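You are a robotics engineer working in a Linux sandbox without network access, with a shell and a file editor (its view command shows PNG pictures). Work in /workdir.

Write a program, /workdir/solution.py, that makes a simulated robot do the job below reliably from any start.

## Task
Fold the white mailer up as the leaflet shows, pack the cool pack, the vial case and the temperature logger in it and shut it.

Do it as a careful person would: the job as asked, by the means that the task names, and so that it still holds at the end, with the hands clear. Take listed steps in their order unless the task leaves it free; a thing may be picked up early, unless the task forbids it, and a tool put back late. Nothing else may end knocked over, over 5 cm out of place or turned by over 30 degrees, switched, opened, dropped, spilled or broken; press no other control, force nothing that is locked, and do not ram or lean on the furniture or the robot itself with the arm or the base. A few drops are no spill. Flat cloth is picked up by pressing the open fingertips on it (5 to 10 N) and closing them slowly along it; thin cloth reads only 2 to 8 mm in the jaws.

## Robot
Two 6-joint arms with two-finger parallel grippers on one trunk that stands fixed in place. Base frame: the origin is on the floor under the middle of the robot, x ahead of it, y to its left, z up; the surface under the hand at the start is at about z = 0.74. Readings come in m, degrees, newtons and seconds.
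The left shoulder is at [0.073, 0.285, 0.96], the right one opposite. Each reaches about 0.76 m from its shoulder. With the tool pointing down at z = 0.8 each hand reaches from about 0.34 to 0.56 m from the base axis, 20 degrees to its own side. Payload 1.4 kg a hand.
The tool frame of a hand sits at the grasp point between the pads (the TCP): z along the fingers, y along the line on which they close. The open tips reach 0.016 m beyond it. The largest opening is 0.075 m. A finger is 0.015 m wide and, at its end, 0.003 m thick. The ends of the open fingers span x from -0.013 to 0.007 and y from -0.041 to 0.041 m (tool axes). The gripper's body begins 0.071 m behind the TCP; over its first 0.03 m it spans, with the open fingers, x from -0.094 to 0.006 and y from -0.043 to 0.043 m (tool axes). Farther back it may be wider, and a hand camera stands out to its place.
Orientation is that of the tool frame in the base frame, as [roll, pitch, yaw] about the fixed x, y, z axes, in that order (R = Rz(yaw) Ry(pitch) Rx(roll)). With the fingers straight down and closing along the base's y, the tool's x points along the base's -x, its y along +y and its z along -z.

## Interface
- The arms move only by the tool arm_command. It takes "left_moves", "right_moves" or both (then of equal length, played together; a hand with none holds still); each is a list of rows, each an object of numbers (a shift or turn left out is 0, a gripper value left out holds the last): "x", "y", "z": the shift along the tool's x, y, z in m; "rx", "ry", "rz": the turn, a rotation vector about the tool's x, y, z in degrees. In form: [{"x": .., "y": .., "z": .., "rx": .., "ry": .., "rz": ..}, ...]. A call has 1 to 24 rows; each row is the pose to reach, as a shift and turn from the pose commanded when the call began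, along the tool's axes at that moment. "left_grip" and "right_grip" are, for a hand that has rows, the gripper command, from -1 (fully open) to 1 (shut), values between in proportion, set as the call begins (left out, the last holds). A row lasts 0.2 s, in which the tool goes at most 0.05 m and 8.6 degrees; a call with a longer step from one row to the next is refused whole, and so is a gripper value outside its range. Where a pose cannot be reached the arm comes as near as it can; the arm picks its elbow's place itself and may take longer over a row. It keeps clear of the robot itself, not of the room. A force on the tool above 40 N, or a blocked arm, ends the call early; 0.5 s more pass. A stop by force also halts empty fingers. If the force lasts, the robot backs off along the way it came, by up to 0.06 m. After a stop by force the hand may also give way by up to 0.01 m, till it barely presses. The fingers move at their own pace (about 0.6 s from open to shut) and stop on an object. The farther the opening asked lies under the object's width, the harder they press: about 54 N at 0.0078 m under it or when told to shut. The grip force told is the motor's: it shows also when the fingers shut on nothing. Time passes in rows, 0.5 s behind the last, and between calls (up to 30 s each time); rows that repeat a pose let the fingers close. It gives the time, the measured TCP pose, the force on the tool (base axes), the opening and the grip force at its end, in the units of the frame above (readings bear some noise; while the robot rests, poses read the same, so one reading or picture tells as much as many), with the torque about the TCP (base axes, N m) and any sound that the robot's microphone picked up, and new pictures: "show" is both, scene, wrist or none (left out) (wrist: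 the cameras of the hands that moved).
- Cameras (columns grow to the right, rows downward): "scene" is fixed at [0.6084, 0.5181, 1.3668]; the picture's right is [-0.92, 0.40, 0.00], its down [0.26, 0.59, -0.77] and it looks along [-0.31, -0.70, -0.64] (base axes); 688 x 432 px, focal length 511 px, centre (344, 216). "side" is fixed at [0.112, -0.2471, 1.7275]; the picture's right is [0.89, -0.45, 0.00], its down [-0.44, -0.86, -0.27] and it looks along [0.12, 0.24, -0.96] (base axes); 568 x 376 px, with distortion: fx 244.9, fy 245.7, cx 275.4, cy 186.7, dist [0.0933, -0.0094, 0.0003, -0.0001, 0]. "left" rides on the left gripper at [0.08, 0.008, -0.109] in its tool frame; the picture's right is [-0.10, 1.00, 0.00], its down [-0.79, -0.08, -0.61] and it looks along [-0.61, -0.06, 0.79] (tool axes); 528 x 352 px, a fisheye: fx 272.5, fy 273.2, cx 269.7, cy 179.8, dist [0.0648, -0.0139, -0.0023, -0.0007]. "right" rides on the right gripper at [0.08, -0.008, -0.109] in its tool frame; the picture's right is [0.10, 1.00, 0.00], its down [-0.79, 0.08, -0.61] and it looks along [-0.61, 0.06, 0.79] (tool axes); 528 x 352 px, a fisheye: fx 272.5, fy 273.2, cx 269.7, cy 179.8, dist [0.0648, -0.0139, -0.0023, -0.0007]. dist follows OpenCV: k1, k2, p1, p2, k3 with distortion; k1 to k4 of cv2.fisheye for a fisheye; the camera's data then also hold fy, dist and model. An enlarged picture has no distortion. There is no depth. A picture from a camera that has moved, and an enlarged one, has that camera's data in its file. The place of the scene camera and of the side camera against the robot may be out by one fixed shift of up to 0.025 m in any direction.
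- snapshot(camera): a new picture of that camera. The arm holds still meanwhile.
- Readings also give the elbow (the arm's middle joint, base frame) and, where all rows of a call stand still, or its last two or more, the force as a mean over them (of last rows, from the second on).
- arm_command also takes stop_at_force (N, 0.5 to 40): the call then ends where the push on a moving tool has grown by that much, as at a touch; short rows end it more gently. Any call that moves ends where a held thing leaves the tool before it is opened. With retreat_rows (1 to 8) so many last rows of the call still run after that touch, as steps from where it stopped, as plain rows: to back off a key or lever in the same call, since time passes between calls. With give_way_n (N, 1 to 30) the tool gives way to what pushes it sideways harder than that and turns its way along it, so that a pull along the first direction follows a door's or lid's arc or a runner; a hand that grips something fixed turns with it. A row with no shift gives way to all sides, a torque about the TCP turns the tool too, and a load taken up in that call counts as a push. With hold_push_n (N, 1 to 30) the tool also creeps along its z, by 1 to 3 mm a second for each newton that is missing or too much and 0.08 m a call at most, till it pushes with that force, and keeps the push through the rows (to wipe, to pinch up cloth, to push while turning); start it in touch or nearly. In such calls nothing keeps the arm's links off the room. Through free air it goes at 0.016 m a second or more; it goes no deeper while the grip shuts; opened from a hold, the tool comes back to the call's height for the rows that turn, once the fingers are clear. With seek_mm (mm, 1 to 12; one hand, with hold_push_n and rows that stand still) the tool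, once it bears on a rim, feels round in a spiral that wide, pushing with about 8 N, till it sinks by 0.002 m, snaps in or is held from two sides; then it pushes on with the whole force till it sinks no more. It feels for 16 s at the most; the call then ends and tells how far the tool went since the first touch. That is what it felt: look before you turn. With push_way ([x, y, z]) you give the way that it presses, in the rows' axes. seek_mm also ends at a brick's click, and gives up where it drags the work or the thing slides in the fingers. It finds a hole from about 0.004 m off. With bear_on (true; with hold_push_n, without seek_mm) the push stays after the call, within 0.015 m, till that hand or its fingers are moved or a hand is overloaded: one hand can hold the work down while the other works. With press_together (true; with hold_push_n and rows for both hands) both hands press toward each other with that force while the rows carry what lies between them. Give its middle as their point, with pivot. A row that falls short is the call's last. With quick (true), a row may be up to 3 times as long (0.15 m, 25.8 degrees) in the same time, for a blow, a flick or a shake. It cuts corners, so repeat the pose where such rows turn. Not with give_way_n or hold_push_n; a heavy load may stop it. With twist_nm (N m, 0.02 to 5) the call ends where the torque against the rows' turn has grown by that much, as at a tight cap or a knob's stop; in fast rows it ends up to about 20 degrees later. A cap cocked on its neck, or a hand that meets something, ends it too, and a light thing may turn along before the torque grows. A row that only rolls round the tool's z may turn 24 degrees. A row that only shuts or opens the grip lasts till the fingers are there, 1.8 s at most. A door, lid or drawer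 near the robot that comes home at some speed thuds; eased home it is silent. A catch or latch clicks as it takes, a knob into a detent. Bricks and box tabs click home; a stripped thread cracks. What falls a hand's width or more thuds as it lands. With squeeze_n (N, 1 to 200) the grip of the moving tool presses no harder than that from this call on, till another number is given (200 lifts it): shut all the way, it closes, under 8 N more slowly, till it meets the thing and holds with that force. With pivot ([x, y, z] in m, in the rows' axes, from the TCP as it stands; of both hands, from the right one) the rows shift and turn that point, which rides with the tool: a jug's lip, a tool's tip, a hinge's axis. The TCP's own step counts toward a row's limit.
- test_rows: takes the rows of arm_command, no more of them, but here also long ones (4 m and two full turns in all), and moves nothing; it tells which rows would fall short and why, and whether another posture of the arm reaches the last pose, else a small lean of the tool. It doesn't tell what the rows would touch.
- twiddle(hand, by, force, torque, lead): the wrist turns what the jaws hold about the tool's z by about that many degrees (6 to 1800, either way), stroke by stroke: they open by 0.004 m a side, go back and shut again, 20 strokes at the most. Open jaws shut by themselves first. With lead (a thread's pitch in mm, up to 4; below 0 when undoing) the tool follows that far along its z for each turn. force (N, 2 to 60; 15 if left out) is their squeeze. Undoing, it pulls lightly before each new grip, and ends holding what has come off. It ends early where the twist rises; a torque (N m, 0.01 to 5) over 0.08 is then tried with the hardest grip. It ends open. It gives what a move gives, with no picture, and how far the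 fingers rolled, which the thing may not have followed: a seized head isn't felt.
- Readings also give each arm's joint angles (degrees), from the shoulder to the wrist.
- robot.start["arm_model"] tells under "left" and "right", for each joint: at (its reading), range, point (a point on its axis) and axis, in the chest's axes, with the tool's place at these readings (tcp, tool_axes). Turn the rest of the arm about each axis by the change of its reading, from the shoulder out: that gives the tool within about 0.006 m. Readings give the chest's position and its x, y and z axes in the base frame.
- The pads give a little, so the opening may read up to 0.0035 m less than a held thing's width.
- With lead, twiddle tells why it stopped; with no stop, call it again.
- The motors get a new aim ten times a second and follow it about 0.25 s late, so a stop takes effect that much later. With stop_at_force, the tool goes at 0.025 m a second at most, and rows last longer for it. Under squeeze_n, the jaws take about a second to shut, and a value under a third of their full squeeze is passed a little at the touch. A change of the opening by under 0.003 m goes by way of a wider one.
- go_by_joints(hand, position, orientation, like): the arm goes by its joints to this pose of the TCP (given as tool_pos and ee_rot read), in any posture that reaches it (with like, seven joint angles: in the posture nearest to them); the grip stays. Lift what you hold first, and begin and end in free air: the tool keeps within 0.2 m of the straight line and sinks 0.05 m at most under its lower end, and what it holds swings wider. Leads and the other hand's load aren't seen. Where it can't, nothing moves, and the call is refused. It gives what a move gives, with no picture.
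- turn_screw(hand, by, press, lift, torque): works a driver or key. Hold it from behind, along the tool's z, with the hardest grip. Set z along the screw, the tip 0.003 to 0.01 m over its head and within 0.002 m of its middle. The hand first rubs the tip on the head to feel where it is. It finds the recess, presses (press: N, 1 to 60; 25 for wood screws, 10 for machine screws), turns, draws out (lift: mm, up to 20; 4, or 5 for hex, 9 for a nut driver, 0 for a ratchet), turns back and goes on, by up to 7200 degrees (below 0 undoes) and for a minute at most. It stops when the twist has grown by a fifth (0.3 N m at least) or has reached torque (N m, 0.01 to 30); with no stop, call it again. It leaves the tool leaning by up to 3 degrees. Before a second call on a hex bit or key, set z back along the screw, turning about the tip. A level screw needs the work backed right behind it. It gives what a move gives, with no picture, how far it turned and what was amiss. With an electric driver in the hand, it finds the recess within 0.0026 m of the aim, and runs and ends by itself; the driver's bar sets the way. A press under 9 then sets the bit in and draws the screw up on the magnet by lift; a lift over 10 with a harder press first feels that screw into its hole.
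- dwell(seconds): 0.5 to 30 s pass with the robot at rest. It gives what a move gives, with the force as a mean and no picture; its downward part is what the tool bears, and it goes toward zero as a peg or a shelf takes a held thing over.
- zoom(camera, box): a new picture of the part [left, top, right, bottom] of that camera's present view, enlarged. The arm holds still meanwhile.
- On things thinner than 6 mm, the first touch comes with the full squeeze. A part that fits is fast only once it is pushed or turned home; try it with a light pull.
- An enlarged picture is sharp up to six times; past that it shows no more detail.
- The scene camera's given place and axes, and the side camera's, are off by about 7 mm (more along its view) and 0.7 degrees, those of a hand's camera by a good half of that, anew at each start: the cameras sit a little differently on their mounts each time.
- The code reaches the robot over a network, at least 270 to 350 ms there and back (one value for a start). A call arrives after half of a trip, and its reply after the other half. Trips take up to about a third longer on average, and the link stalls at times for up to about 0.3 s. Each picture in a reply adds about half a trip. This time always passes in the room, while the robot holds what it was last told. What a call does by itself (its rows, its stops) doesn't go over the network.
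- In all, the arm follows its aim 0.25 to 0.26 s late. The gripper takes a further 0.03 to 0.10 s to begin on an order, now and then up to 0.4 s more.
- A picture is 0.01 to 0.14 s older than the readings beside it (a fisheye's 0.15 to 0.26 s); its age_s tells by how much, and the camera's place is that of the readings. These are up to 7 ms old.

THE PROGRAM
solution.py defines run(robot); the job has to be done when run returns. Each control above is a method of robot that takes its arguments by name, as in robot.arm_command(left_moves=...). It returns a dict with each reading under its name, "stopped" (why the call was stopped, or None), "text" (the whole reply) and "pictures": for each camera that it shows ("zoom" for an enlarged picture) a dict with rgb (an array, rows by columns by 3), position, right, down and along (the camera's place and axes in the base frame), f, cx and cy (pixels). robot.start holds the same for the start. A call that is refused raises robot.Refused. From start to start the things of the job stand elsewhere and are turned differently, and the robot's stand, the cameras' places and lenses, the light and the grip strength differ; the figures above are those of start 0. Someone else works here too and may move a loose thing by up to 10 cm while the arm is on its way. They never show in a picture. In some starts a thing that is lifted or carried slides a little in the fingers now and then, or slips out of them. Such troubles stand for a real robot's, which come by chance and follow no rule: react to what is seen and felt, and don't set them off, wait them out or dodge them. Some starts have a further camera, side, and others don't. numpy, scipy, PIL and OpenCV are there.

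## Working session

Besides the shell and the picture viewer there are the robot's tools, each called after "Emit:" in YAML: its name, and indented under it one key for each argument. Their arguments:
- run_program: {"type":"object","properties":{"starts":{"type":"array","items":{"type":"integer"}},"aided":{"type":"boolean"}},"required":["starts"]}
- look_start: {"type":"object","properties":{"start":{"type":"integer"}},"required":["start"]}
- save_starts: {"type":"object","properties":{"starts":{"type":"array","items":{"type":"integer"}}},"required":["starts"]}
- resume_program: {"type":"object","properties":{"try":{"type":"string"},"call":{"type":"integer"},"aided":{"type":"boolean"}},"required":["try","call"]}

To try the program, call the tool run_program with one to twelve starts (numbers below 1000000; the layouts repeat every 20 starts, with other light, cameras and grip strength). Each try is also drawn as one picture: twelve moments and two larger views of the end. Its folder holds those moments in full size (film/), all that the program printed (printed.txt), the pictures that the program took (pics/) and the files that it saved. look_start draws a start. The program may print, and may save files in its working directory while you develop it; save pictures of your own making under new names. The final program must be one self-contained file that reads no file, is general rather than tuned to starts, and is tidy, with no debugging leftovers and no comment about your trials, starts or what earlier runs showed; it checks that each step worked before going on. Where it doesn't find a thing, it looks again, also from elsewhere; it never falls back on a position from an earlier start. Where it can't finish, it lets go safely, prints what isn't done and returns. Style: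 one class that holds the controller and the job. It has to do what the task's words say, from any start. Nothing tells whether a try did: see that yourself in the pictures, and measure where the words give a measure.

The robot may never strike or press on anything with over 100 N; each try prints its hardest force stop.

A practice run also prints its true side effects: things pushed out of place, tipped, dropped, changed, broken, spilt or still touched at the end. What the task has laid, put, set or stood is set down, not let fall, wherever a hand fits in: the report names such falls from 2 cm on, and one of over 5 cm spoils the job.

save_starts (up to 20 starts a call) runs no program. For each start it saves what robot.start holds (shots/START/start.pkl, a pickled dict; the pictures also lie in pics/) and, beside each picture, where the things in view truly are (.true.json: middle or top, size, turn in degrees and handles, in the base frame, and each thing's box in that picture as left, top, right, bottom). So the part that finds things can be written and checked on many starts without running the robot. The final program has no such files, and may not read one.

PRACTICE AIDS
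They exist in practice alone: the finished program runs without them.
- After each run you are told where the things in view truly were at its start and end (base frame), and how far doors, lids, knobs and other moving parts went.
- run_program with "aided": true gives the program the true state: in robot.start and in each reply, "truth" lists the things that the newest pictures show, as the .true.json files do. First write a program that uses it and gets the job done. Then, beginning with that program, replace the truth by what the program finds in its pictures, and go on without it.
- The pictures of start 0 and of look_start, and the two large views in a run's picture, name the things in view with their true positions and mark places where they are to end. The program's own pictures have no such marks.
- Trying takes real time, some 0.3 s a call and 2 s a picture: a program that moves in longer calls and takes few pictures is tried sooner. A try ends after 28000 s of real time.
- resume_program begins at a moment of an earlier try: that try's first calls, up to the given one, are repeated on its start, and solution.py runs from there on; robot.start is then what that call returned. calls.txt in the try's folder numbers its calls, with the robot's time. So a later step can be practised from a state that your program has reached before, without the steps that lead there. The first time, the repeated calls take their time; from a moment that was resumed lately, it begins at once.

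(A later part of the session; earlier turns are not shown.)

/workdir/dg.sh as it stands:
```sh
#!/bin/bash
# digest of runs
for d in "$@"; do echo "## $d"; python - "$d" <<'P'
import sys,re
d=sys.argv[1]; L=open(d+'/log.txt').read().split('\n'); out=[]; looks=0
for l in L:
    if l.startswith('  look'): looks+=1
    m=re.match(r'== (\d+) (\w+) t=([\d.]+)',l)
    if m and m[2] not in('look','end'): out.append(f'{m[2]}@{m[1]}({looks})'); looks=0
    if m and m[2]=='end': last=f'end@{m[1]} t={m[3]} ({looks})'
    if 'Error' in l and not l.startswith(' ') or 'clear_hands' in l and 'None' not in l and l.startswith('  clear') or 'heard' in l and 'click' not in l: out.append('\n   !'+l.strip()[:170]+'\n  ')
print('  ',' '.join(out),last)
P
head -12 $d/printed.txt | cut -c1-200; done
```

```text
truly, parts that move: white mailer left back ear turns from 90 (shut) to 0 (open) degrees: 0 at the start, -51.8 to 169.5 on the way, 90 at the end; white mailer left lid wing turns from 90 (shut) to 0 (open) degrees: 0 at the start, 0 to 172 on the way, 89.1 at the end; white mailer back wall turns from 90 (shut) to 0 (open) degrees: -0 at the start, -0.1 to 155.3 on the way, 91.3 at the end; white mailer left outer wall turns from 90 (shut) to 0 (open) degrees: -0 at the start, -0.2 to 90.5 on the way, 89.5 at the end; white mailer lid turns from 90 (shut) to 0 (open) degrees: -0 at the start, -14.4 to 91.4 on the way, 91.3 at the end; white mailer left wall top turns from 90 (shut) to 0 (open) degrees: -0 at the start, -0 to 88.6 on the way, 88.6 at the end; white mailer left inner wall turns from 90 (shut) to 0 (open) degrees: -0 at the start, -0 to 110.4 on the way, 90.7 at the end; white mailer tuck flap turns from 90 (shut) to 0 (open) degrees: -0 at the start, -0 to 128.9 on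 the way, 88.3 at the end

start 15: the program ran to its end; ended at 1195 s after 509 calls; force stops 1, the hardest at 40 N; side effects: none; picture: runs/063_start15/film.png
truly, at the start (base frame, m): white mailer middle [0.471, 0.053, 0.741], turned -63.0 degrees; cool pack middle [0.456, 0.352, 0.748], turned 37.0 degrees; white mailer inside top [0.474, 0.055, 0.743], turned -63.0 degrees; vial case middle [0.47, -0.372, 0.749], turned -80.0 degrees; temperature logger middle [0.498, -0.268, 0.748], turned 9.0 degrees; white mailer left front ear middle [0.349, 0.118, 0.741], turned to -0.0 degrees (shut 90.0, open 0.0); white mailer left outer wall middle [0.415, 0.163, 0.741], turned to -0.0 degrees (shut 90.0, open 0.0); white mailer left wall top middle [0.4, 0.192, 0.741], turned to -0.0 degrees (shut 90.0, open 0.0); white mailer left inner wall middle [0.386, 0.221, 0.741], turned to -0.0 degrees (shut 90.0, open 0.0); white mailer front wall middle [0.399, 0.017, 0.741], turned to 0.0 degrees (shut 90.0, open 0.0); white mailer left back ear middle [0.491, 0.19, 0.741], turned to 0.0 degrees (shut 90.0, open 0.0); white mailer back wall middle [0.543, 0.09, 0.741], turned to -0.0 degrees (shut 90.0, open 0.0); white mailer right front ear middle [0.45, -0.083, 0.741], turned to -0.0 degrees (shut 90.0, open 0.0); white mailer left lid wing middle [0.567, 0.218, 0.741], turned to 0.0 degrees (shut 90.0, open 0.0); white mailer right outer wall middle [0.526, -0.056, 0.741], turned to -0.0 degrees (shut 90.0, open 0.0); white mailer lid middle [0.614, 0.126, 0.741], turned to -0.0 degrees (shut 90.0, open 0.0)
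truly, at the end (base frame, m): white mailer middle [0.418, 0.0, 0.741], turned -87.0 degrees; white mailer inside top [0.422, 0.0, 0.743], turned -87.0 degrees; vial case middle [0.417, -0.006, 0.752], turned -87.0 degrees; temperature logger middle [0.414, -0.051, 0.751], turned -87.0 degrees; white mailer left wall top middle [0.413, 0.09, 0.801], turned to 84.5 degrees (shut 90.0, open 0.0); white mailer right wall top middle [0.422, -0.09, 0.801], turned to 80.0 degrees (shut 90.0, open 0.0); white mailer left front ear middle [0.384, 0.088, 0.77], turned to 89.4 degrees (shut 90.0, open 0.0); white mailer left lid wing middle [0.415, 0.082, 0.777], turned to 89.0 degrees (shut 90.0, open 0.0); white mailer right front ear middle [0.393, -0.092, 0.77], turned to 89.4 degrees (shut 90.0, open 0.0); white mailer left outer wall middle [0.413, 0.093, 0.771], turned to 89.6 degrees (shut 90.0, open 0.0); white mailer left inner wall middle [0.413, 0.086, 0.772], turned to 94.8 degrees (shut 90.0, open 0.0); white mailer right lid wing middle [0.423, -0.082, 0.777], turned to 89.0 degrees (shut 90.0, open 0.0); white mailer right inner wall middle [0.422, -0.086, 0.773], turned to 99.1 degrees (shut 90.0, open 0.0); white mailer right outer wall middle [0.422, -0.093, 0.771], turned to 89.6 degrees (shut 90.0, open 0.0); white mailer left back ear middle [0.441, 0.091, 0.769], turned to 89.5 degrees (shut 90.0, open 0.0); white mailer right back ear middle [0.45, -0.089, 0.769], turned to 89.5 degrees (shut 90.0, open 0.0)
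truly, parts that move: white mailer left front ear turns from 90 (shut) to 0 (open) degrees: -0 at the start, -73.5 to 161.1 on the way, 89.4 at the end; white mailer left outer wall turns from 90 (shut) to 0 (open) degrees: -0 at the start, -0.2 to 90.5 on the way, 89.6 at the end; white mailer left wall top turns from 90 (shut) to 0 (open) degrees: -0 at the start, -0.6 to 90.1 on the way, 84.5 at the end; white mailer left inner wall turns from 90 (shut) to 0 (open) degrees: -0 at the start, -0.3 to 110.1 on the way, 94.8 at the end; white mailer front wall turns from 90 (shut) to 0 (open) degrees: 0 at the start, 0 to 159.9 on the way, 89.1 at the end; white mailer left back ear turns from 90 (shut) to 0 (open) degrees: 0 at the start, -60.2 to 171.8 on the way, 89.5 at the end; white mailer back wall turns from 90 (shut) to 0 (open) degrees: -0 at the start, -0.1 to 158 on the way, 91.3 at the end; white mailer right front ear turns from 90 (shut) to 0 (open) degrees: -0 at the start, -73.5 to 165.9 on the way, 89.4 at the end
Trying again for a locked right side: stopped in row 2 (right hand): the force on the tool passed its limit at 40 N (the readings are from after the stop); the commanded pose is now the measured one

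start 19: the program ran to its end; ended at 1039 s after 439 calls; force stops 0; side effects: none; picture: runs/063_start19/film.png
truly, at the start (base frame, m): white mailer middle [0.434, -0.129, 0.741], turned -77.0 degrees; cool pack middle [0.604, 0.207, 0.748], turned 71.0 degrees; white mailer inside top [0.438, -0.128, 0.743], turned -77.0 degrees; vial case middle [0.501, -0.429, 0.749], turned 50.0 degrees; temperature logger middle [0.668, -0.306, 0.748], turned 111.0 degrees; white mailer right front ear middle [0.381, -0.256, 0.741], turned to -0.0 degrees (shut 90.0, open 0.0); white mailer front wall middle [0.355, -0.147, 0.741], turned to 0.0 degrees (shut 90.0, open 0.0); white mailer right outer wall middle [0.461, -0.249, 0.741], turned to -0.0 degrees (shut 90.0, open 0.0); white mailer right wall top middle [0.468, -0.282, 0.741], turned to -0.0 degrees (shut 90.0, open 0.0); white mailer left front ear middle [0.332, -0.037, 0.741], turned to -0.0 degrees (shut 90.0, open 0.0); white mailer right inner wall middle [0.475, -0.313, 0.741], turned to -0.0 degrees (shut 90.0, open 0.0); white mailer left inner wall middle [0.393, 0.054, 0.741], turned to -0.0 degrees (shut 90.0, open 0.0); white mailer left wall top middle [0.4, 0.023, 0.741], turned to -0.0 degrees (shut 90.0, open 0.0); white mailer left outer wall middle [0.407, -0.009, 0.741], turned to -0.0 degrees (shut 90.0, open 0.0); white mailer right back ear middle [0.536, -0.222, 0.741], turned to 0.0 degrees (shut 90.0, open 0.0); white mailer left back ear middle [0.487, -0.002, 0.741], turned to 0.0 degrees (shut 90.0, open 0.0)
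truly, at the end (base frame, m): white mailer middle [0.422, 0.004, 0.741], turned -88.0 degrees; cool pack middle [0.418, 0.048, 0.751], turned 92.0 degrees; white mailer inside top [0.426, 0.004, 0.743], turned -88.0 degrees; vial case middle [0.422, -0.003, 0.752], turned 92.0 degrees; temperature logger middle [0.42, -0.048, 0.751], turned 93.0 degrees; white mailer left wall top middle [0.418, 0.094, 0.801], turned to 79.7 degrees (shut 90.0, open 0.0); white mailer right wall top middle [0.426, -0.086, 0.801], turned to 81.1 degrees (shut 90.0, open 0.0); white mailer left front ear middle [0.389, 0.093, 0.77], turned to 89.4 degrees (shut 90.0, open 0.0); white mailer left lid wing middle [0.42, 0.086, 0.777], turned to 89.0 degrees (shut 90.0, open 0.0); white mailer right front ear middle [0.396, -0.087, 0.77], turned to 89.4 degrees (shut 90.0, open 0.0); white mailer left inner wall middle [0.418, 0.09, 0.773], turned to 99.5 degrees (shut 90.0, open 0.0); white mailer left outer wall middle [0.418, 0.097, 0.771], turned to 89.6 degrees (shut 90.0, open 0.0); white mailer right lid wing middle [0.426, -0.077, 0.777], turned to 92.5 degrees (shut 90.0, open 0.0); white mailer right inner wall middle [0.426, -0.083, 0.773], turned to 98.1 degrees (shut 90.0, open 0.0); white mailer right outer wall middle [0.426, -0.09, 0.771], turned to 89.6 degrees (shut 90.0, open 0.0); white mailer left back ear middle [0.447, 0.095, 0.769], turned to 89.5 degrees (shut 90.0, open 0.0)
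truly, parts that move: white mailer right front ear turns from 90 (shut) to 0 (open) degrees: -0 at the start, -73.5 to 165.7 on the way, 89.4 at the end; white mailer front wall turns from 90 (shut) to 0 (open) degrees: 0 at the start, 0 to 159.8 on the way, 88.4 at the end; white mailer right outer wall turns from 90 (shut) to 0 (open) degrees: -0 at the start, -0.9 to 90.5 on the way, 89.6 at the end; white mailer right wall top turns from 90 (shut) to 0 (open) degrees: -0 at the start, -0 to 95.6 on the way, 81.1 at the end; white mailer left front ear turns from 90 (shut) to 0 (open) degrees: -0 at the start, -73.5 to 164.3 on the way, 89.4 at the end; white mailer right inner wall turns from 90 (shut) to 0 (open) degrees: -0 at the start, -0 to 109.4 on the way, 98.1 at the end; white mailer left inner wall turns from 90 (shut) to 0 (open) degrees: -0 at the start, -0 to 110.5 on the way, 99.5 at the end; white mailer left wall top turns from 90 (shut) to 0 (open) degrees: -0 at the start, -0 to 94.9 on the way, 79.7 at the end

start 25: the program ran to its end; ended at 1087 s after 467 calls; force stops 0; side effects: none; picture: runs/063_start25/film.png
truly, at the start (base frame, m): white mailer middle [0.264, 0.006, 0.741], turned -86.0 degrees; cool pack middle [0.531, 0.292, 0.748], turned -148.0 degrees; white mailer inside top [0.268, 0.006, 0.743], turned -86.0 degrees; vial case middle [0.401, -0.163, 0.749], turned 44.0 degrees; temperature logger middle [0.294, -0.334, 0.748], turned -3.0 degrees; white mailer left back ear middle [0.335, 0.124, 0.741], turned to 0.0 degrees (shut 90.0, open 0.0); white mailer left outer wall middle [0.255, 0.128, 0.741], turned to -0.0 degrees (shut 90.0, open 0.0); white mailer left wall top middle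 [0.253, 0.161, 0.741], turned to -0.0 degrees (shut 90.0, open 0.0); white mailer left inner wall middle [0.25, 0.193, 0.741], turned to -0.0 degrees (shut 90.0, open 0.0); white mailer right inner wall middle [0.278, -0.182, 0.741], turned to -0.0 degrees (shut 90.0, open 0.0); white mailer left lid wing middle [0.417, 0.121, 0.741], turned to 0.0 degrees (shut 90.0, open 0.0); white mailer back wall middle [0.345, 0.012, 0.741], turned to -0.0 degrees (shut 90.0, open 0.0); white mailer right wall top middle [0.275, -0.15, 0.741], turned to -0.0 degrees (shut 90.0, open 0.0); white mailer left front ear middle [0.176, 0.112, 0.741], turned to -0.0 degrees (shut 90.0, open 0.0); white mailer right back ear middle [0.352, -0.101, 0.741], turned to 0.0 degrees (shut 90.0, open 0.0); white mailer right outer wall middle [0.273, -0.117, 0.741], turned to -0.0 degrees (shut 90.0, open 0.0)
truly, at the end (base frame, m): white mailer middle [0.412, 0.0, 0.741], turned -89.0 degrees; cool pack middle [0.414, 0.047, 0.751], turned 86.0 degrees; white mailer inside top [0.416, 0.0, 0.743], turned -89.0 degrees; vial case middle [0.41, -0.004, 0.752], turned -89.0 degrees; temperature logger middle [0.41, -0.05, 0.751], turned 92.0 degrees; white mailer left wall top middle [0.41, 0.09, 0.8], turned to 94.8 degrees (shut 90.0, open 0.0); white mailer right wall top middle [0.415, -0.091, 0.801], turned to 81.5 degrees (shut 90.0, open 0.0); white mailer left front ear middle [0.381, 0.089, 0.77], turned to 89.4 degrees (shut 90.0, open 0.0); white mailer right front ear middle [0.385, -0.091, 0.77], turned to 89.4 degrees (shut 90.0, open 0.0); white mailer left lid wing middle [0.412, 0.082, 0.777], turned to 89.0 degrees (shut 90.0, open 0.0); white mailer left outer wall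 middle [0.41, 0.093, 0.771], turned to 89.6 degrees (shut 90.0, open 0.0); white mailer right lid wing middle [0.415, -0.08, 0.777], turned to 95.1 degrees (shut 90.0, open 0.0); white mailer left inner wall middle [0.41, 0.086, 0.771], turned to 84.5 degrees (shut 90.0, open 0.0); white mailer right inner wall middle [0.414, -0.087, 0.773], turned to 97.7 degrees (shut 90.0, open 0.0); white mailer right outer wall middle [0.415, -0.094, 0.771], turned to 89.6 degrees (shut 90.0, open 0.0); white mailer left back ear middle [0.439, 0.09, 0.769], turned to 89.5 degrees (shut 90.0, open 0.0)
truly, parts that move: white mailer left back ear turns from 90 (shut) to 0 (open) degrees: 0 at the start, -68.3 to 166.9 on the way, 89.5 at the end; white mailer left outer wall turns from 90 (shut) to 0 (open) degrees: -0 at the start, -0.2 to 90.5 on the way, 89.6 at the end; white mailer left wall top turns from 90 (shut) to 0 (open) degrees: -0 at the start, -0 to 94.8 on the way, 94.8 at the end; white mailer left inner wall turns from 90 (shut) to 0 (open) degrees: -0 at the start, -0.3 to 110.1 on the way, 84.5 at the end; white mailer right inner wall turns from 90 (shut) to 0 (open) degrees: -0 at the start, -0.1 to 110.2 on the way, 97.7 at the end; white mailer left lid wing turns from 90 (shut) to 0 (open) degrees: 0 at the start, 0 to 172 on the way, 89 at the end; white mailer back wall turns from 90 (shut) to 0 (open) degrees: -0 at the start, -0.1 to 160 on the way, 91.3 at the end; white mailer right wall top turns from 90 (shut) to 0 (open) degrees: -0 at the start, -0.2 to 97.3 on the way, 81.5 at the end

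start 38: the program ran to its end; ended at 1284 s after 526 calls; force stops 0; side effects: none; picture: runs/063_start38/film.png
truly, at the start (base frame, m): white mailer middle [0.432, -0.085, 0.741], turned -67.0 degrees; cool pack middle [0.625, 0.25, 0.748], turned -14.0 degrees; white mailer inside top [0.436, -0.083, 0.743], turned -67.0 degrees; vial case middle [0.618, -0.338, 0.749], turned -64.0 degrees; temperature logger middle [0.452, -0.386, 0.748], turned 26.0 degrees; white mailer left front ear middle [0.315, -0.013, 0.741], turned to -0.0 degrees (shut 90.0, open 0.0); white mailer left inner wall middle [0.358, 0.088, 0.741], turned to -0.0 degrees (shut 90.0, open 0.0); white mailer left wall top middle [0.37, 0.058, 0.741], turned to -0.0 degrees (shut 90.0, open 0.0); white mailer left outer wall middle [0.383, 0.028, 0.741], turned to -0.0 degrees (shut 90.0, open 0.0); white mailer left back ear middle [0.461, 0.05, 0.741], turned to 0.0 degrees (shut 90.0, open 0.0); white mailer front wall middle [0.358, -0.117, 0.741], turned to 0.0 degrees (shut 90.0, open 0.0); white mailer back wall middle [0.507, -0.053, 0.741], turned to -0.0 degrees (shut 90.0, open 0.0); white mailer left lid wing middle [0.539, 0.074, 0.741], turned to 0.0 degrees (shut 90.0, open 0.0); white mailer right front ear middle [0.404, -0.22, 0.741], turned to -0.0 degrees (shut 90.0, open 0.0); white mailer lid middle [0.58, -0.021, 0.741], turned to -0.0 degrees (shut 90.0, open 0.0); white mailer right outer wall middle [0.481, -0.198, 0.741], turned to -0.0 degrees (shut 90.0, open 0.0)
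truly, at the end (base frame, m): white mailer middle [0.431, -0.039, 0.741], turned -88.0 degrees; cool pack middle [0.429, 0.006, 0.751], turned -90.0 degrees; white mailer inside top [0.435, -0.039, 0.743], turned -88.0 degrees; vial case middle [0.434, -0.043, 0.752], turned -88.0 degrees; temperature logger middle [0.43, -0.09, 0.751], turned -87.0 degrees; white mailer left wall top middle [0.428, 0.051, 0.8], turned to 91.9 degrees (shut 90.0, open 0.0); white mailer right wall top middle [0.434, -0.129, 0.801], turned to 79.3 degrees (shut 90.0, open 0.0); white mailer left front ear middle [0.397, 0.05, 0.771], turned to 89.4 degrees (shut 90.0, open 0.0); white mailer right front ear middle [0.404, -0.13, 0.771], turned to 89.4 degrees (shut 90.0, open 0.0); white mailer left lid wing middle [0.431, 0.043, 0.777], turned to 89.0 degrees (shut 90.0, open 0.0); white mailer left inner wall middle [0.428, 0.047, 0.772], turned to 87.4 degrees (shut 90.0, open 0.0); white mailer right lid wing middle [0.437, -0.12, 0.777], turned to 91.8 degrees (shut 90.0, open 0.0); white mailer left outer wall middle [0.428, 0.055, 0.771], turned to 89.5 degrees (shut 90.0, open 0.0); white mailer right inner wall middle [0.434, -0.125, 0.773], turned to 99.9 degrees (shut 90.0, open 0.0); white mailer right outer wall middle [0.435, -0.132, 0.771], turned to 89.6 degrees (shut 90.0, open 0.0); white mailer lid middle [0.433, -0.039, 0.798], turned to 92.9 degrees (shut 90.0, open 0.0)
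truly, parts that move: white mailer left front ear turns from 90 (shut) to 0 (open) degrees: -0 at the start, -62.7 to 165.2 on the way, 89.4 at the end; white mailer left inner wall turns from 90 (shut) to 0 (open) degrees: -0 at the start, -0.3 to 110.2 on the way, 87.4 at the end; white mailer left wall top turns from 90 (shut) to 0 (open) degrees: -0 at the start, -0.6 to 91.9 on the way, 91.9 at the end; white mailer left outer wall turns from 90 (shut) to 0 (open) degrees: -0 at the start, -0.3 to 90.5 on the way, 89.5 at the end; white mailer left back ear turns from 90 (shut) to 0 (open) degrees: 0 at the start, -51.5 to 171.9 on the way, 89.4 at the end; white mailer front wall turns from 90 (shut) to 0 (open) degrees: 0 at the start, 0 to 156.9 on the way, 86.8 at the end; white mailer back wall turns from 90 (shut) to 0 (open) degrees: -0 at the start, -0.1 to 155.2 on the way, 89.7 at the end; white mailer left lid wing turns from 90 (shut) to 0 (open) degrees: 0 at the start, 0 to 172 on the way, 89 at the end
```

```bash
cd /workdir && ./dg.sh runs/063_start* | cut -c1-330
```

```text
## runs/063_start1
   prepare@55(2) lift_lid@82(2) pry_walls@124(4) raise_walls@173(2) turn_ears@251(2) lock_sides@325(2) pack_all@370(3) turn_flaps@429(4) 
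   !clear_hands stopped in row 1 (right hand): the held thing left the tool; the commanded pose is now the measured one
   
   !clear_hands the mailer doesn't slide into place
   
   !clear_hands the mailer doesn't slide into place
   
   !clear_hands the mailer doesn't slide into place
   
   !RuntimeError: gave up on a shut lid
   end@591 t=1475.5 (25)
Trying again for a shut lid: stopped in row 1 (right hand): the held thing left the tool; the commanded pose is now the measured one
Trying again for a shut lid: the mailer doesn't slide into place
Trying again for a shut lid: the mailer doesn't slide into place
Trying again for a shut lid: the mailer doesn't slide into place
## runs/063_start13
   
   !RuntimeError: the things can't be moved out of the way
   end@52 t=115.8 (0)
## runs/063_start14
   prepare@31(2) lift_lid@57(2) pry_walls@105(5) raise_walls@173(5) turn_ears@258(3) lock_sides@337(3) 
   !clear_hands the left hand fell short of its pose
   
   !clear_hands the left hand fell short of its pose
   
   !clear_hands the cool pack can't be gripped
   
   !clear_hands the left hand fell short of its pose
   
   !clear_hands the left hand fell short of its pose
   
   !clear_hands the left hand fell short of its pose
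   
   !RuntimeError: gave up on a packed cool pack
   end@425 t=1120.2 (7)
Trying again for a packed cool pack: the left hand fell short of its pose
Trying again for a packed cool pack: the left hand fell short of its pose
Trying again for a packed cool pack: the cool pack can't be gripped
Trying again for a packed cool pack: the left hand fell short of its pose
Trying again for a packed cool pack: the left hand fell short of its pose
Trying again for a packed cool pack: the left hand fell short of its pose
## runs/063_start15
   prepare@67(4) lift_lid@93(2) pry_walls@140(5) raise_walls@196(3) turn_ears@278(2) 
   !clear_hands stopped in row 2 (right hand): the force on the tool passed its limit at 40 N (the readings are from after the stop); the commanded pose is now the measured o
   lock_sides@368(3) pack_all@422(4) turn_flaps@475(3) shut@509(2) end@509 t=1194.7 (0)
Trying again for a locked right side: stopped in row 2 (right hand): the force on the tool passed its limit at 40 N (the readings are from after the stop); the commanded pose is now the measured one
## runs/063_start16
   prepare@31(2) lift_lid@57(2) pry_walls@97(4) raise_walls@148(2) turn_ears@232(2) 
   !RuntimeError: gave up on a locked left side
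   end@345 t=870.4 (4)
## runs/063_start19
   prepare@20(2) lift_lid@47(2) pry_walls@95(5) raise_walls@152(3) turn_ears@232(2) lock_sides@305(2) pack_all@358(4) turn_flaps@411(3) shut@439(1) end@439 t=1038.9 (0)
## runs/063_start2
   prepare@59(4) lift_lid@86(2) pry_walls@127(4) raise_walls@183(3) turn_ears@280(3) lock_sides@352(2) pack_all@411(4) turn_flaps@471(3) shut@498(1) end@498 t=1174.3 (0)
## runs/063_start25
   prepare@53(2) lift_lid@81(2) pry_walls@123(4) raise_walls@175(2) turn_ears@255(2) lock_sides@334(3) pack_all@386(4) turn_flaps@439(3) shut@467(1) end@467 t=1086.4 (0)
## runs/063_start38
   prepare@37(3) lift_lid@91(5) pry_walls@133(4) raise_walls@188(3) turn_ears@267(2) lock_sides@339(2) pack_all@416(6) turn_flaps@469(3) shut@526(3) end@526 t=1283.5 (0)
## runs/063_start4
   prepare@55(2) lift_lid@83(2) pry_walls@123(4) raise_walls@173(2) turn_ears@253(2) lock_sides@325(2) pack_all@371(3) turn_flaps@429(4) shut@457(1) end@457 t=1057.6 (0)
## runs/063_start7
   prepare@61(2) lift_lid@88(2) pry_walls@130(4) raise_walls@180(2) turn_ears@259(2) lock_sides@325(2) pack_all@377(4) turn_flaps@460(4) shut@494(2) end@494 t=1177.6 (0)
## runs/063_start8
   prepare@31(2) lift_lid@56(2) pry_walls@103(5) raise_walls@159(3) turn_ears@243(2) lock_sides@323(3) pack_all@420(9) turn_flaps@477(3) shut@506(2) end@506 t=1196.5 (0)
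```

```bash
cd /workdir && cat src/d_items.py
```

```text
    # ------------------------------------------------------------ carrying the things

    def reachable(self, hand, tool):
        """Whether the hand can take this pose clear of the robot's plate, the table, the leaflet and the mailer."""
        balls, radius = apply(tool, HAND_BALLS[:, :3]), HAND_BALLS[:, 3]
        to_plate = np.linalg.norm(balls - np.clip(balls, *PLATFORM), axis=1)
        to_leaflet = (self.far - balls[:, 0]) * cos(LEAFLET_LEAN) + (balls[:, 2] - TABLE) * sin(LEAFLET_LEAN)
        to_left = np.maximum(self.left + 20 - balls[:, 1], np.where(balls[:, 0] < self.far - 200, 99, 0))
        if (np.min([to_plate, to_leaflet, to_left, balls[:, 2] - TABLE - 10], 0) - radius).min() < 14:
            return False
        if self.angles["back"] > 60 and self.attempt < 4:  # brushing the soft lid is the last resort
            balls = unapply(self.box, balls)
            if min((np.linalg.norm(balls - np.clip(balls, *block), axis=1) - radius).min() for block in ERECTED) < 6:
                return False
        arm = self.arms[hand]
        joints, miss = solve_joints(arm, tool, arm.rest)
        return miss < 1 and spare_turn(arm, joints) > 4 and joints[2] > 0.62

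    def workable(self, hand, tool):
        return all(self.reachable(hand, shifted) for shifted in (tool, hovering(tool)))

    def can_take(self, hand, name, grasp):
        """Whether the hand can take this grasp, and there is room for its fingers."""
        tool = on_table(self.items[name]) @ grasp.tool
        fingers = apply(tool, grid([-12, 5], np.array([-1, 1]) * (grasp.opening / 2 + 4), [14]))
        crowded = any((np.abs(unapply(on_table(place), fingers))[:, :2] < ITEMS[other].size[:2] / 2 + 2).all(1).any()
                      for other, place in self.items.items() if other != name and other not in self.packed)
        return not crowded and self.workable(hand, tool)

    def choose_grasp(self, hand, name, grasps):
        return next((grasp for grasp in grasps if self.can_take(hand, name, grasp)), None)

    def travel(self, hand, tool):
        """Takes the open hand over the table to a pose, and looks from there."""
        goal, now = Way(tool, NO_PUSH, FINGERTIP), self.arms[hand].way
        path = [self.shifted(hand, max(0, TABLE + HOVER - now.pose[2, 3]) * UP), goal]
        joints, _ = solve_joints(self.arms[hand], tool, self.arms[hand].rest)
        if self.angles["back"] > 60:  # round the lid's wing
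            path.insert(1, self.way(hand, (0, 270, 110), tilt(15, 0), -U, frame=self.nearby(380)))
        elif abs(joints[5] - self.arms[hand].joints[5]) > 2.4:  # the short way round would pass the wrist's stop
            path.insert(1, self.way(hand, (380, 300, 110), tilt(15, 0), -U, frame=WORLD))
        return self.take_views({hand: path})[0]

    def sight_near(self, view, name):
        """Notes the thing's place from a close picture and tells how far that is from where it was thought."""
        sightings = [(np.linalg.norm(s.place[:2] - self.items[name][:2]), s) for s in sight_item(view, ITEMS[name])]
        distance, sighting = min(sightings, key=lambda pair: pair[0], default=(np.inf, None))
        if distance < 200:
            self.items[name] = sighting.place
        return distance

    def seek_item(self, name):
        """Looks for a thing all over the table, from more places if it isn't seen at first."""
        self.items.pop(name, None)
        for stops in (SURVEY[:1], SURVEY[1:4], SEARCH):
            self.clear_hands()
            self.find_items(self.tour(stops), [name])
            if name in self.items:
                return
        raise RuntimeError(f"the {name} can't be found")

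    def hand_for(self, name):
        return "left" if self.items[name][1] > 0 else "right"

    def pick(self, hand, name, grasps):
        """Looks at the thing from close by and lifts it. Gives the grasp, or None if none suits."""
        for _ in range(5):
            self.move(OTHER[hand], self.way(OTHER[hand], (340, 280, 160), -UP, -U, frame=WORLD))
            grasp = self.choose_grasp(hand, name, grasps)
            if grasp is None:
                return None
            hover = hovering(on_table(self.items[name]) @ grasp.tool)
            moved = self.sight_near(self.travel(hand, hover), name)
            if moved > 200:
                self.seek_item(name)
            grasp = self.choose_grasp(hand, name, grasps) if moved < 25 else None
            if grasp is None or apart(hover, on_table(self.items[name]) @ grasp.tool)[1] > 25:
                continue
            way = Way(on_table(self.items[name]) @ grasp.tool, NO_PUSH, FINGERTIP)
            self.move(hand, self.shifted(hand, 28 * UP, way), width=grasp.opening, hold=1)
            self.move(hand, way, step=12, hold=1)
            self.move(hand, way, width=0, hold=5, squeeze_n=ITEM_SQUEEZE)
            self.load = hand, name, grasp
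            if self.has_load():
                self.move(hand, self.shifted(hand, CARRY * UP), step=15)
                return grasp
            self.release(hand, OPEN)
        raise RuntimeError(f"the {name} can't be gripped")

    def has_load(self):
        hand, _, grasp = self.load
        return abs(self.opening(hand) - grasp.width - 2) < 8

    def release(self, hand, width, leaving=HOVER * UP):
        self.load = None
        self.move(hand, self.shifted(hand, 0 * UP), width=width, hold=3, squeeze_n=200)
        self.move(hand, self.shifted(hand, leaving), step=25)

    def set_down(self, way, width, leaving=HOVER * UP, over=12):
        hand, name, _ = self.load
        if not self.has_load():
            raise RuntimeError(f"the {name} has slipped out of the fingers")
        self.move(hand, self.shifted(hand, over * UP, way), step=20)
        self.move(hand, way._replace(force=-2 * UP), step=8, hold=1)
        self.release(hand, width, leaving)

    def put_back(self):
        """Returns a thing to where it lay, or notes that it is lost."""
        hand, name, grasp = self.load
        if not self.has_load():
            self.load = None
            del self.items[name]
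            return
        way = Way(on_table(self.items[name]) @ grasp.tool, NO_PUSH, FINGERTIP)
        height = 88 if self.angles["front"] > 60 else CARRY
        rise = way.pose[2, 3] + height - self.arms[hand].way.pose[2, 3]
        self.move(hand, self.shifted(hand, rise * UP), self.shifted(hand, height * UP, way), step=25)
        self.set_down(way, grasp.opening)

    def work_area(self, goal):
        """For each spot of the map, how far it is from what the blank and the hands will sweep over."""
        outline = np.vstack([panel.outline for panel in PANELS.values()])
        outline, last = np.c_[outline, np.zeros(len(outline))], np.array([WORK_X + 10, goal[1], 0])
        return distances([np.vstack([apply(on_table(place), outline) for place in np.linspace(*ends, 8)])
                          for ends in ((self.place, goal), (goal + (-10, 15, 4), last + (0, 15, 4)),
                                       (goal - (10, 15, 4), last - (0, 15, 4)))]
                         + [apply(on_table(goal), grid([130, 265], [-260, 0], [0])),
                            apply(on_table(last), grid([-65, 90], [-360, 360], [0]))])

    def parking_places(self, hand, name, area):
        """Free places beside the work, the handiest first."""
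        spots = grid(MAP_X, MAP_Y)[((area > 50) & (self.room > 48)).ravel()]
        for other, place in self.items.items():
            if other != name and other not in self.packed:
                spots = spots[np.linalg.norm(spots - place[:2], axis=1) > 100]
        cost = (np.linalg.norm(spots - (450, 400 * SIDE[hand]), axis=1)
                + 0.5 * np.linalg.norm(spots - self.items[name][:2], axis=1))
        spots = spots[np.argsort(cost)]
        spots = spots[np.sort(np.unique(spots // 25, axis=0, return_index=True)[1])[:60]]
        outward = np.degrees(np.arctan2(*(spots - self.arms[hand].points[0, :2]).T[::-1]))
        places = [np.array([*spot, yaw + twist]) for spot, yaw in zip(spots, outward) for twist in (0, 180, 30, 210, -30, 150)]
        return [place for place in places if margin(name, place, area) > 13]

    def plan_parking(self, name, area):
        """A grasp and a place to carry the thing to, where possible one from which it can be packed."""
        hand = self.hand_for(name)
        grasps = list(itertools.islice((g for g in any_grasps(name) if self.can_take(hand, name, g)), 0, 48, 4))
        places = self.parking_places(hand, name, area)
        handy = (place for place in places
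                 if any(self.workable(hand, on_table(place) @ grasp.tool) for grasp in packing_grasps(name)))
        for place in itertools.chain(handy, places):
            for grasp in grasps:
                if self.workable(hand, on_table(place) @ grasp.tool):
                    return grasp, place
        raise RuntimeError(f"there is no way to move the {name}")

    def park(self, name, area):
        grasp, place = self.plan_parking(name, area)
        hand = self.hand_for(name)
        if self.pick(hand, name, [grasp]):
            way = Way(on_table(place) @ grasp.tool, NO_PUSH, FINGERTIP)
            self.move(hand, self.shifted(hand, CARRY * UP, way), step=25)
            self.items[name] = place
            self.set_down(way, grasp.opening)
            if self.sight_near(self.take_views({hand: [self.arms[hand].way]})[0], name) > 200:
                self.seek_item(name)

    def clear_hands(self):
        """Sets down what is carried, lets go, backs both hands off along their fingers and lifts them."""
        def try_to(action, *arguments, **options):
            try:
                action(*arguments, **options)
            except (RuntimeError, self.robot.Refused) as trouble:
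                print("While letting go:", trouble)

        if self.load:
            try_to(self.put_back)
        self.load = None
        busy = [hand for hand, arm in self.arms.items() if arm.way.pose[2, 3] < TABLE + 100 or arm.width < OPEN]
        for hand in busy:
            try_to(self.move, hand, Way(self.measured(hand), NO_PUSH, FINGERTIP), hold=2, squeeze_n=200,
                   width=min(OPEN, self.opening(hand) + 20))
        for hand in busy:
            fingers = self.arms[hand].way.pose[:3, 2]
            try_to(self.move, hand, self.shifted(hand, 50 * UP - 30 * fingers + 8 * SIDE[hand] * V))

    def make_room(self, goal):
        """Moves the things that lie where the blank and the hands will be."""
        area = self.work_area(goal)
        for _ in range(12):
            for name in set(ITEMS) - set(self.items):
                self.seek_item(name)
            names = [name for name in ITEMS if margin(name, self.items[name], area) < 4]
            if not names:
                return
            try:
                self.park(max(names, key=lambda name: abs(self.items[name][1])), area)
            except RuntimeError as trouble:
                print("Trying again:", trouble)
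                self.clear_hands()
        raise RuntimeError("the things can't be moved out of the way")

    # ------------------------------------------------------------ sliding the mailer

    def slide(self, goal):
        """Presses on the mailer with both hands and slides it toward a place on the table."""
        start = self.place.copy()
        twist = np.clip((goal[2] - start[2] + 180) % 360 - 180, -40, 40)
        spots = {}
        for hand, side in SIDE.items():
            if self.angles[hand + " wall"] > 60:
                spots[hand] = np.array([-8, 89 * side, 62])
            elif self.angles["back"] > 60 or self.angles["front"] > 60:
                spots[hand] = np.array([0, 135 * side, 3])
            else:
                spots[hand] = np.array([*(82 * ray(90 * side - start[2] - twist / 2)), 3])

        def touching(share, height=0.0, force=NO_PUSH):
            place = start + share * np.array([*(goal[:2] - start[:2]), twist])
            ways = {}
            for hand, spot in spots.items():
                point = (apply(on_table(place), spot) - TABLE * UP) * [1, SIDE[hand], 1] + (height + 3) * UP
                lean = tilt(np.interp(point[0], [240, 330], [0, 16]), 34)
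                ways[hand] = self.way(hand, point, lean, V, force, frame=WORLD)
            return ways

        def together(*steps):
            return {hand: [ways[hand] for ways in steps] for hand in HANDS}

        self.play(together(touching(0, 50)), dict.fromkeys(HANDS, 0), squeeze_n=200)
        self.play(together(touching(0, 12)), hold=1)
        self.play(together(touching(0), touching(0, 0, -SLIDE_PUSH * UP)), step=7, hold=1)
        path = [touching(share, 0, -SLIDE_PUSH * UP) for share in (0, 0.25, 0.5, 0.75, 1)]
        for hand in HANDS:
            pull = path[-1][hand].pose[:3, 3] - path[0][hand].pose[:3, 3]
            pull *= 0.5 * SLIDE_PUSH / max(np.linalg.norm(pull), 6)
            for ways in path:
                ways[hand] = ways[hand]._replace(force=ways[hand].force + pull)
        self.play(together(*path), step=11, hold=1)
        rest = {hand: Way(self.measured(hand), NO_PUSH, FINGERTIP) for hand in HANDS}
        self.play({hand: [rest[hand], self.shifted(hand, 45 * UP, rest[hand])] for hand in HANDS})
        self.place = start + [*(goal[:2] - start[:2]), twist]

    def station(self, behind=0, before=0, farthest=WORK_X):
        """The place for a step that needs so much room behind the base's middle and so much table before it."""
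        return np.array([max(min(farthest, self.far - behind), self.near + before), min(0, self.left - 445), 0])

    def bring_to(self, goal, reach=10, swing=4):
        """Slides the mailer until it lies at the goal."""
        for _ in range(7):
            self.place[2] = (self.place[2] + 180) % 360 - 180
            leaning = any(15 < self.angles[hand + " wall"] < 80 for hand in HANDS)  # leaves nothing to press on
            if leaning or (np.abs(self.place - goal) < [reach, 2 * reach, swing]).all():
                return
            self.slide(goal)
            self.look()
        raise RuntimeError("the mailer doesn't slide into place")
```

```bash
cd /workdir && cut -c1-200 runs/063_start13/log.txt | head -120
```

```text
state None
3 tour:947 l [290.1 148.1 198.5] e[ 0.1 -1.9 -1.5] w75 r [290.3 152.1 202.2] e[0.3 2.1 2.2] w75 |  
4 tour:947 l [379.2 140.1 170.6] e[-0.8  0.1  0.6] w75 r [379.1 140.  170.7] e[-0.9 -0.   0.7] w75 |  
5 tour:947 l [418.2 198.4 216.8] e[-1.8 -1.6 -3.2] w75 r [420.2 198.1 220. ] e[ 0.2 -1.9 -0. ] w75 |  
6 tour:947 l [402.4 287.6 192.3] e[ 2.4 -2.4  2.3] w75 r [402.3 287.6 191.8] e[ 2.3 -2.4  1.8] w75 |  
7 tour:947 l [330.5 130.6 120.3] e[0.5 0.6 0.3] w75 r [332. 132. 122.] e[2. 2. 2.] w75 |  
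coarse [344.5  34.    9. ] true [328.1  32.3   9.9]
  no sight left
  no sight right
  no sight left
  left [ 0.2 -0.   0.3  2.8  2.5 -0.7] [-0.   0.5 -0.9] [-0.  -0.3 -0.1] [-2.9  0.   7.6] [-0.4 -0.3  0.2] -0.01 rms [0.4 0.5 0.2 0.2] tips [0.1 0.1 0.1 0. ]
  right [ 0.2 -0.3  0.1  2.1 -1.2 -2.2] [ 0.  -0.5 -2.1] [ 0.1 -0.2  0.1] [2.5 2.  1.4] [0.5 0.2 0.3] 0.05 rms [0.8 1.2 0.6 0.2] tips [0.1 0.1 0.1 0.1]
place [313.7  36.3  10.2] true [328.1  32.3   9.9] 10.2s
  item cool pack [445.9 318.6 109.9] err [-0.1  4.8  0.6]
  item vial case [ 328.8 -272.   -11.6] err [ 1.5 -1.1  1.1]
  item temperature logger [ 501.5 -237.8  -30.4] err [ 1.4 -5.9 -0.7]
near 195.0 far 645.0 left 510.0
8 pick:1139 r [-30.8 314.2 161.2] e[-0.6 -1.7  1.2] w75 |  
9 travel:1113 l [180.7 253.   68.7] e[ 0.6 -1.3  0.7] w75 |  
  item cool pack [445.7 317.2 106.6] err [-0.3  3.4 -2.7]
10 pick:1151 l [180.3 253.   33.6] e[0.6 0.1 2.6] w70 |  
11 pick:1152 l [181.4 253.7   5.5] e[1.7 0.7 2.5] w70 |  
12 pick:1153 l [179.7 253.    4.1] e[-0.  -0.   1.1] w44 g16 |  
13 pick:1156 l [177.  253.1  26. ] e[-2.7  0.1 -5. ] w44 g16 |  
14 park:1233 l [202.9 346.9  29.6] e[ 1.6 -1.6 -1.4] w44 g16 |  
15 set_down:1174 l [203.5 347.6  16.7] e[ 2.2 -0.8  1.7] w44 g17 |  
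16 set_down:1175 l [201.8 347.2   3.5] e[ 0.5 -1.3  0.5] F[ 0.  0. -2.] w44 g16 |  
17 release:1167 l [201.  347.9   2.7] e[-0.3 -0.6 -0.3] w70 |  
18 release:1168 l [198.2 346.9  63. ] e[-3.1 -1.6 -5. ] w70 |  
19 park:1236 l [199.  347.   64.2] e[-2.3 -1.5 -3.8] w75 |  
  item cool pack [452.1 413.4  18. ] err [-0.4  3.5 -0.3]
20 pick:1139 l [ 71.9 233.  157.6] e[ 2.8 -2.2 -2.4] w75 |  
21 travel:1113 r [-50.3 302.   69.2] e[ 0.3  0.2 -0.5] w75 |  
  item vial case [ 326.9 -274.2  167.6] err [-0.4 -3.3  0.3]
22 pick:1139 l [ 71.9 233.1 157.6] e[ 2.8 -2.1 -2.4] w75 |  
23 pick:1139 l [ 71.8 232.6 157.6] e[ 2.7 -2.6 -2.4] w75 |  
24 travel:1113 r [-51.8 302.6  69.9] e[ 1.  -0.9  0.2] w75 |  
  item vial case [ 329.  -275.1  -12.8] err [ 1.7 -4.3 -0.2]
25 pick:1139 l [ 71.8 232.6 157.6] e[ 2.7 -2.6 -2.4] w75 |  
26 pick:1139 l [ 71.8 232.6 157.6] e[ 2.7 -2.6 -2.4] w75 |  
27 travel:1113 r [-50.8 302.7  70.6] e[ 0.  -2.   0.9] w75 |  
  item vial case [ 329.1 -275.1  167. ] err [ 1.7 -4.3 -0.3]
28 pick:1139 l [ 71.8 232.5 157.6] e[ 2.7 -2.7 -2.4] w75 |  
29 pick:1139 l [ 71.8 232.5 157.6] e[ 2.7 -2.7 -2.4] w75 |  
30 travel:1113 r [-50.8 302.7  70.6] e[ 0.  -2.   0.9] w75 |  
  item vial case [ 328.8 -275.1  -12.9] err [ 1.5 -4.2 -0.2]
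31 pick:1139 l [ 71.3 232.6 157.8] e[ 2.2 -2.6 -2.2] w75 |  
32 pick:1139 l [ 71.3 232.6 157.8] e[ 2.2 -2.6 -2.2] w75 |  
33 travel:1113 r [-50.8 302.7  70.6] e[ 0.3 -1.9  0.9] w75 |  
  item vial case [ 328.4 -275.1  167.3] err [ 1.  -4.2 -0.1]
34 pick:1139 l [ 71.3 232.6 157.8] e[ 2.2 -2.6 -2.2] w75 |  
35 pick:1139 l [ 71.3 232.6 157.8] e[ 2.2 -2.6 -2.2] w75 |  
36 travel:1113 r [-50.8 302.8  70.6] e[ 0.7 -1.7  0.9] w75 |  
  item vial case [ 328.  -274.2  -12.5] err [ 0.6 -3.3  0.2]
37 pick:1139 l [ 71.3 232.6 157.8] e[ 2.2 -2.6 -2.2] w75 |  
38 pick:1139 l [ 71.3 232.6 157.8] e[ 2.2 -2.6 -2.2] w75 |  
39 travel:1113 r [-50.8 302.9  70.6] e[ 0.9 -0.7  0.9] w75 |  
  item vial case [ 328.5 -274.1  167.5] err [ 1.2 -3.2  0.2]
40 pick:1139 l [ 71.3 232.6 157.8] e[ 2.2 -2.6 -2.2] w75 |  
41 pick:1139 l [ 71.3 232.6 157.8] e[ 2.2 -2.6 -2.2] w75 |  
42 travel:1113 r [-51.3 302.8  69.8] e[-0.1 -0.8  0.1] w75 |  
  item vial case [ 327.7 -274.3  -12.8] err [ 0.3 -3.4 -0.1]
43 pick:1139 l [ 71.3 232.6 157.8] e[ 2.2 -2.6 -2.2] w75 |  
44 pick:1139 l [ 71.3 232.6 157.8] e[ 2.2 -2.6 -2.2] w75 |  
45 travel:1113 r [-51.2 302.8  69.8] e[ 0.8 -0.8  0.1] w75 |  
  item vial case [ 327.5 -274.2  167.3] err [ 0.2 -3.3  0. ]
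46 pick:1139 l [ 70.8 232.7 157.4] e[ 1.7 -2.4 -2.6] w75 |  
47 pick:1139 l [ 70.8 232.7 157.4] e[ 1.7 -2.4 -2.6] w75 |  
48 travel:1113 r [-51.7 302.8  69.8] e[ 0.5 -0.7  0.1] w75 |  
  item vial case [ 328.6 -274.3  -12.3] err [ 1.2 -3.4  0.3]
49 pick:1139 l [ 70.9 233.1 157.4] e[ 1.7 -2.1 -2.6] w75 |  
50 pick:1139 l [ 70.9 233.1 157.4] e[ 1.7 -2.1 -2.6] w75 |  
51 travel:1113 r [-52.  303.3  69.4] e[-0.8 -0.6 -0.3] w75 |  
  item vial case [ 328.1 -274.8  167.5] err [ 0.7 -3.9  0.1]
52 pick:1139 l [ 70.9 233.1 157.4] e[ 1.7 -2.1 -2.6] w75 |  
Traceback (most recent call last):
  File "/workdir/devwrap.py", line 125, in guarded
    try: f()
         ~^^
  File "/workdir/devwrap.py", line 143, in job
    step(); d.mark(step.__name__); d.save()
    ~~~~^^
  File "/workdir/main.py", line 1741, in prepare
    self.make_room(flat)
    ~~~~~~~~~~~~~~^^^^^^
  File "/workdir/main.py", line 1272, in make_room
    raise RuntimeError("the things can't be moved out of the way")
RuntimeError: the things can't be moved out of the way

== 52 end t=115.8 real=147
```

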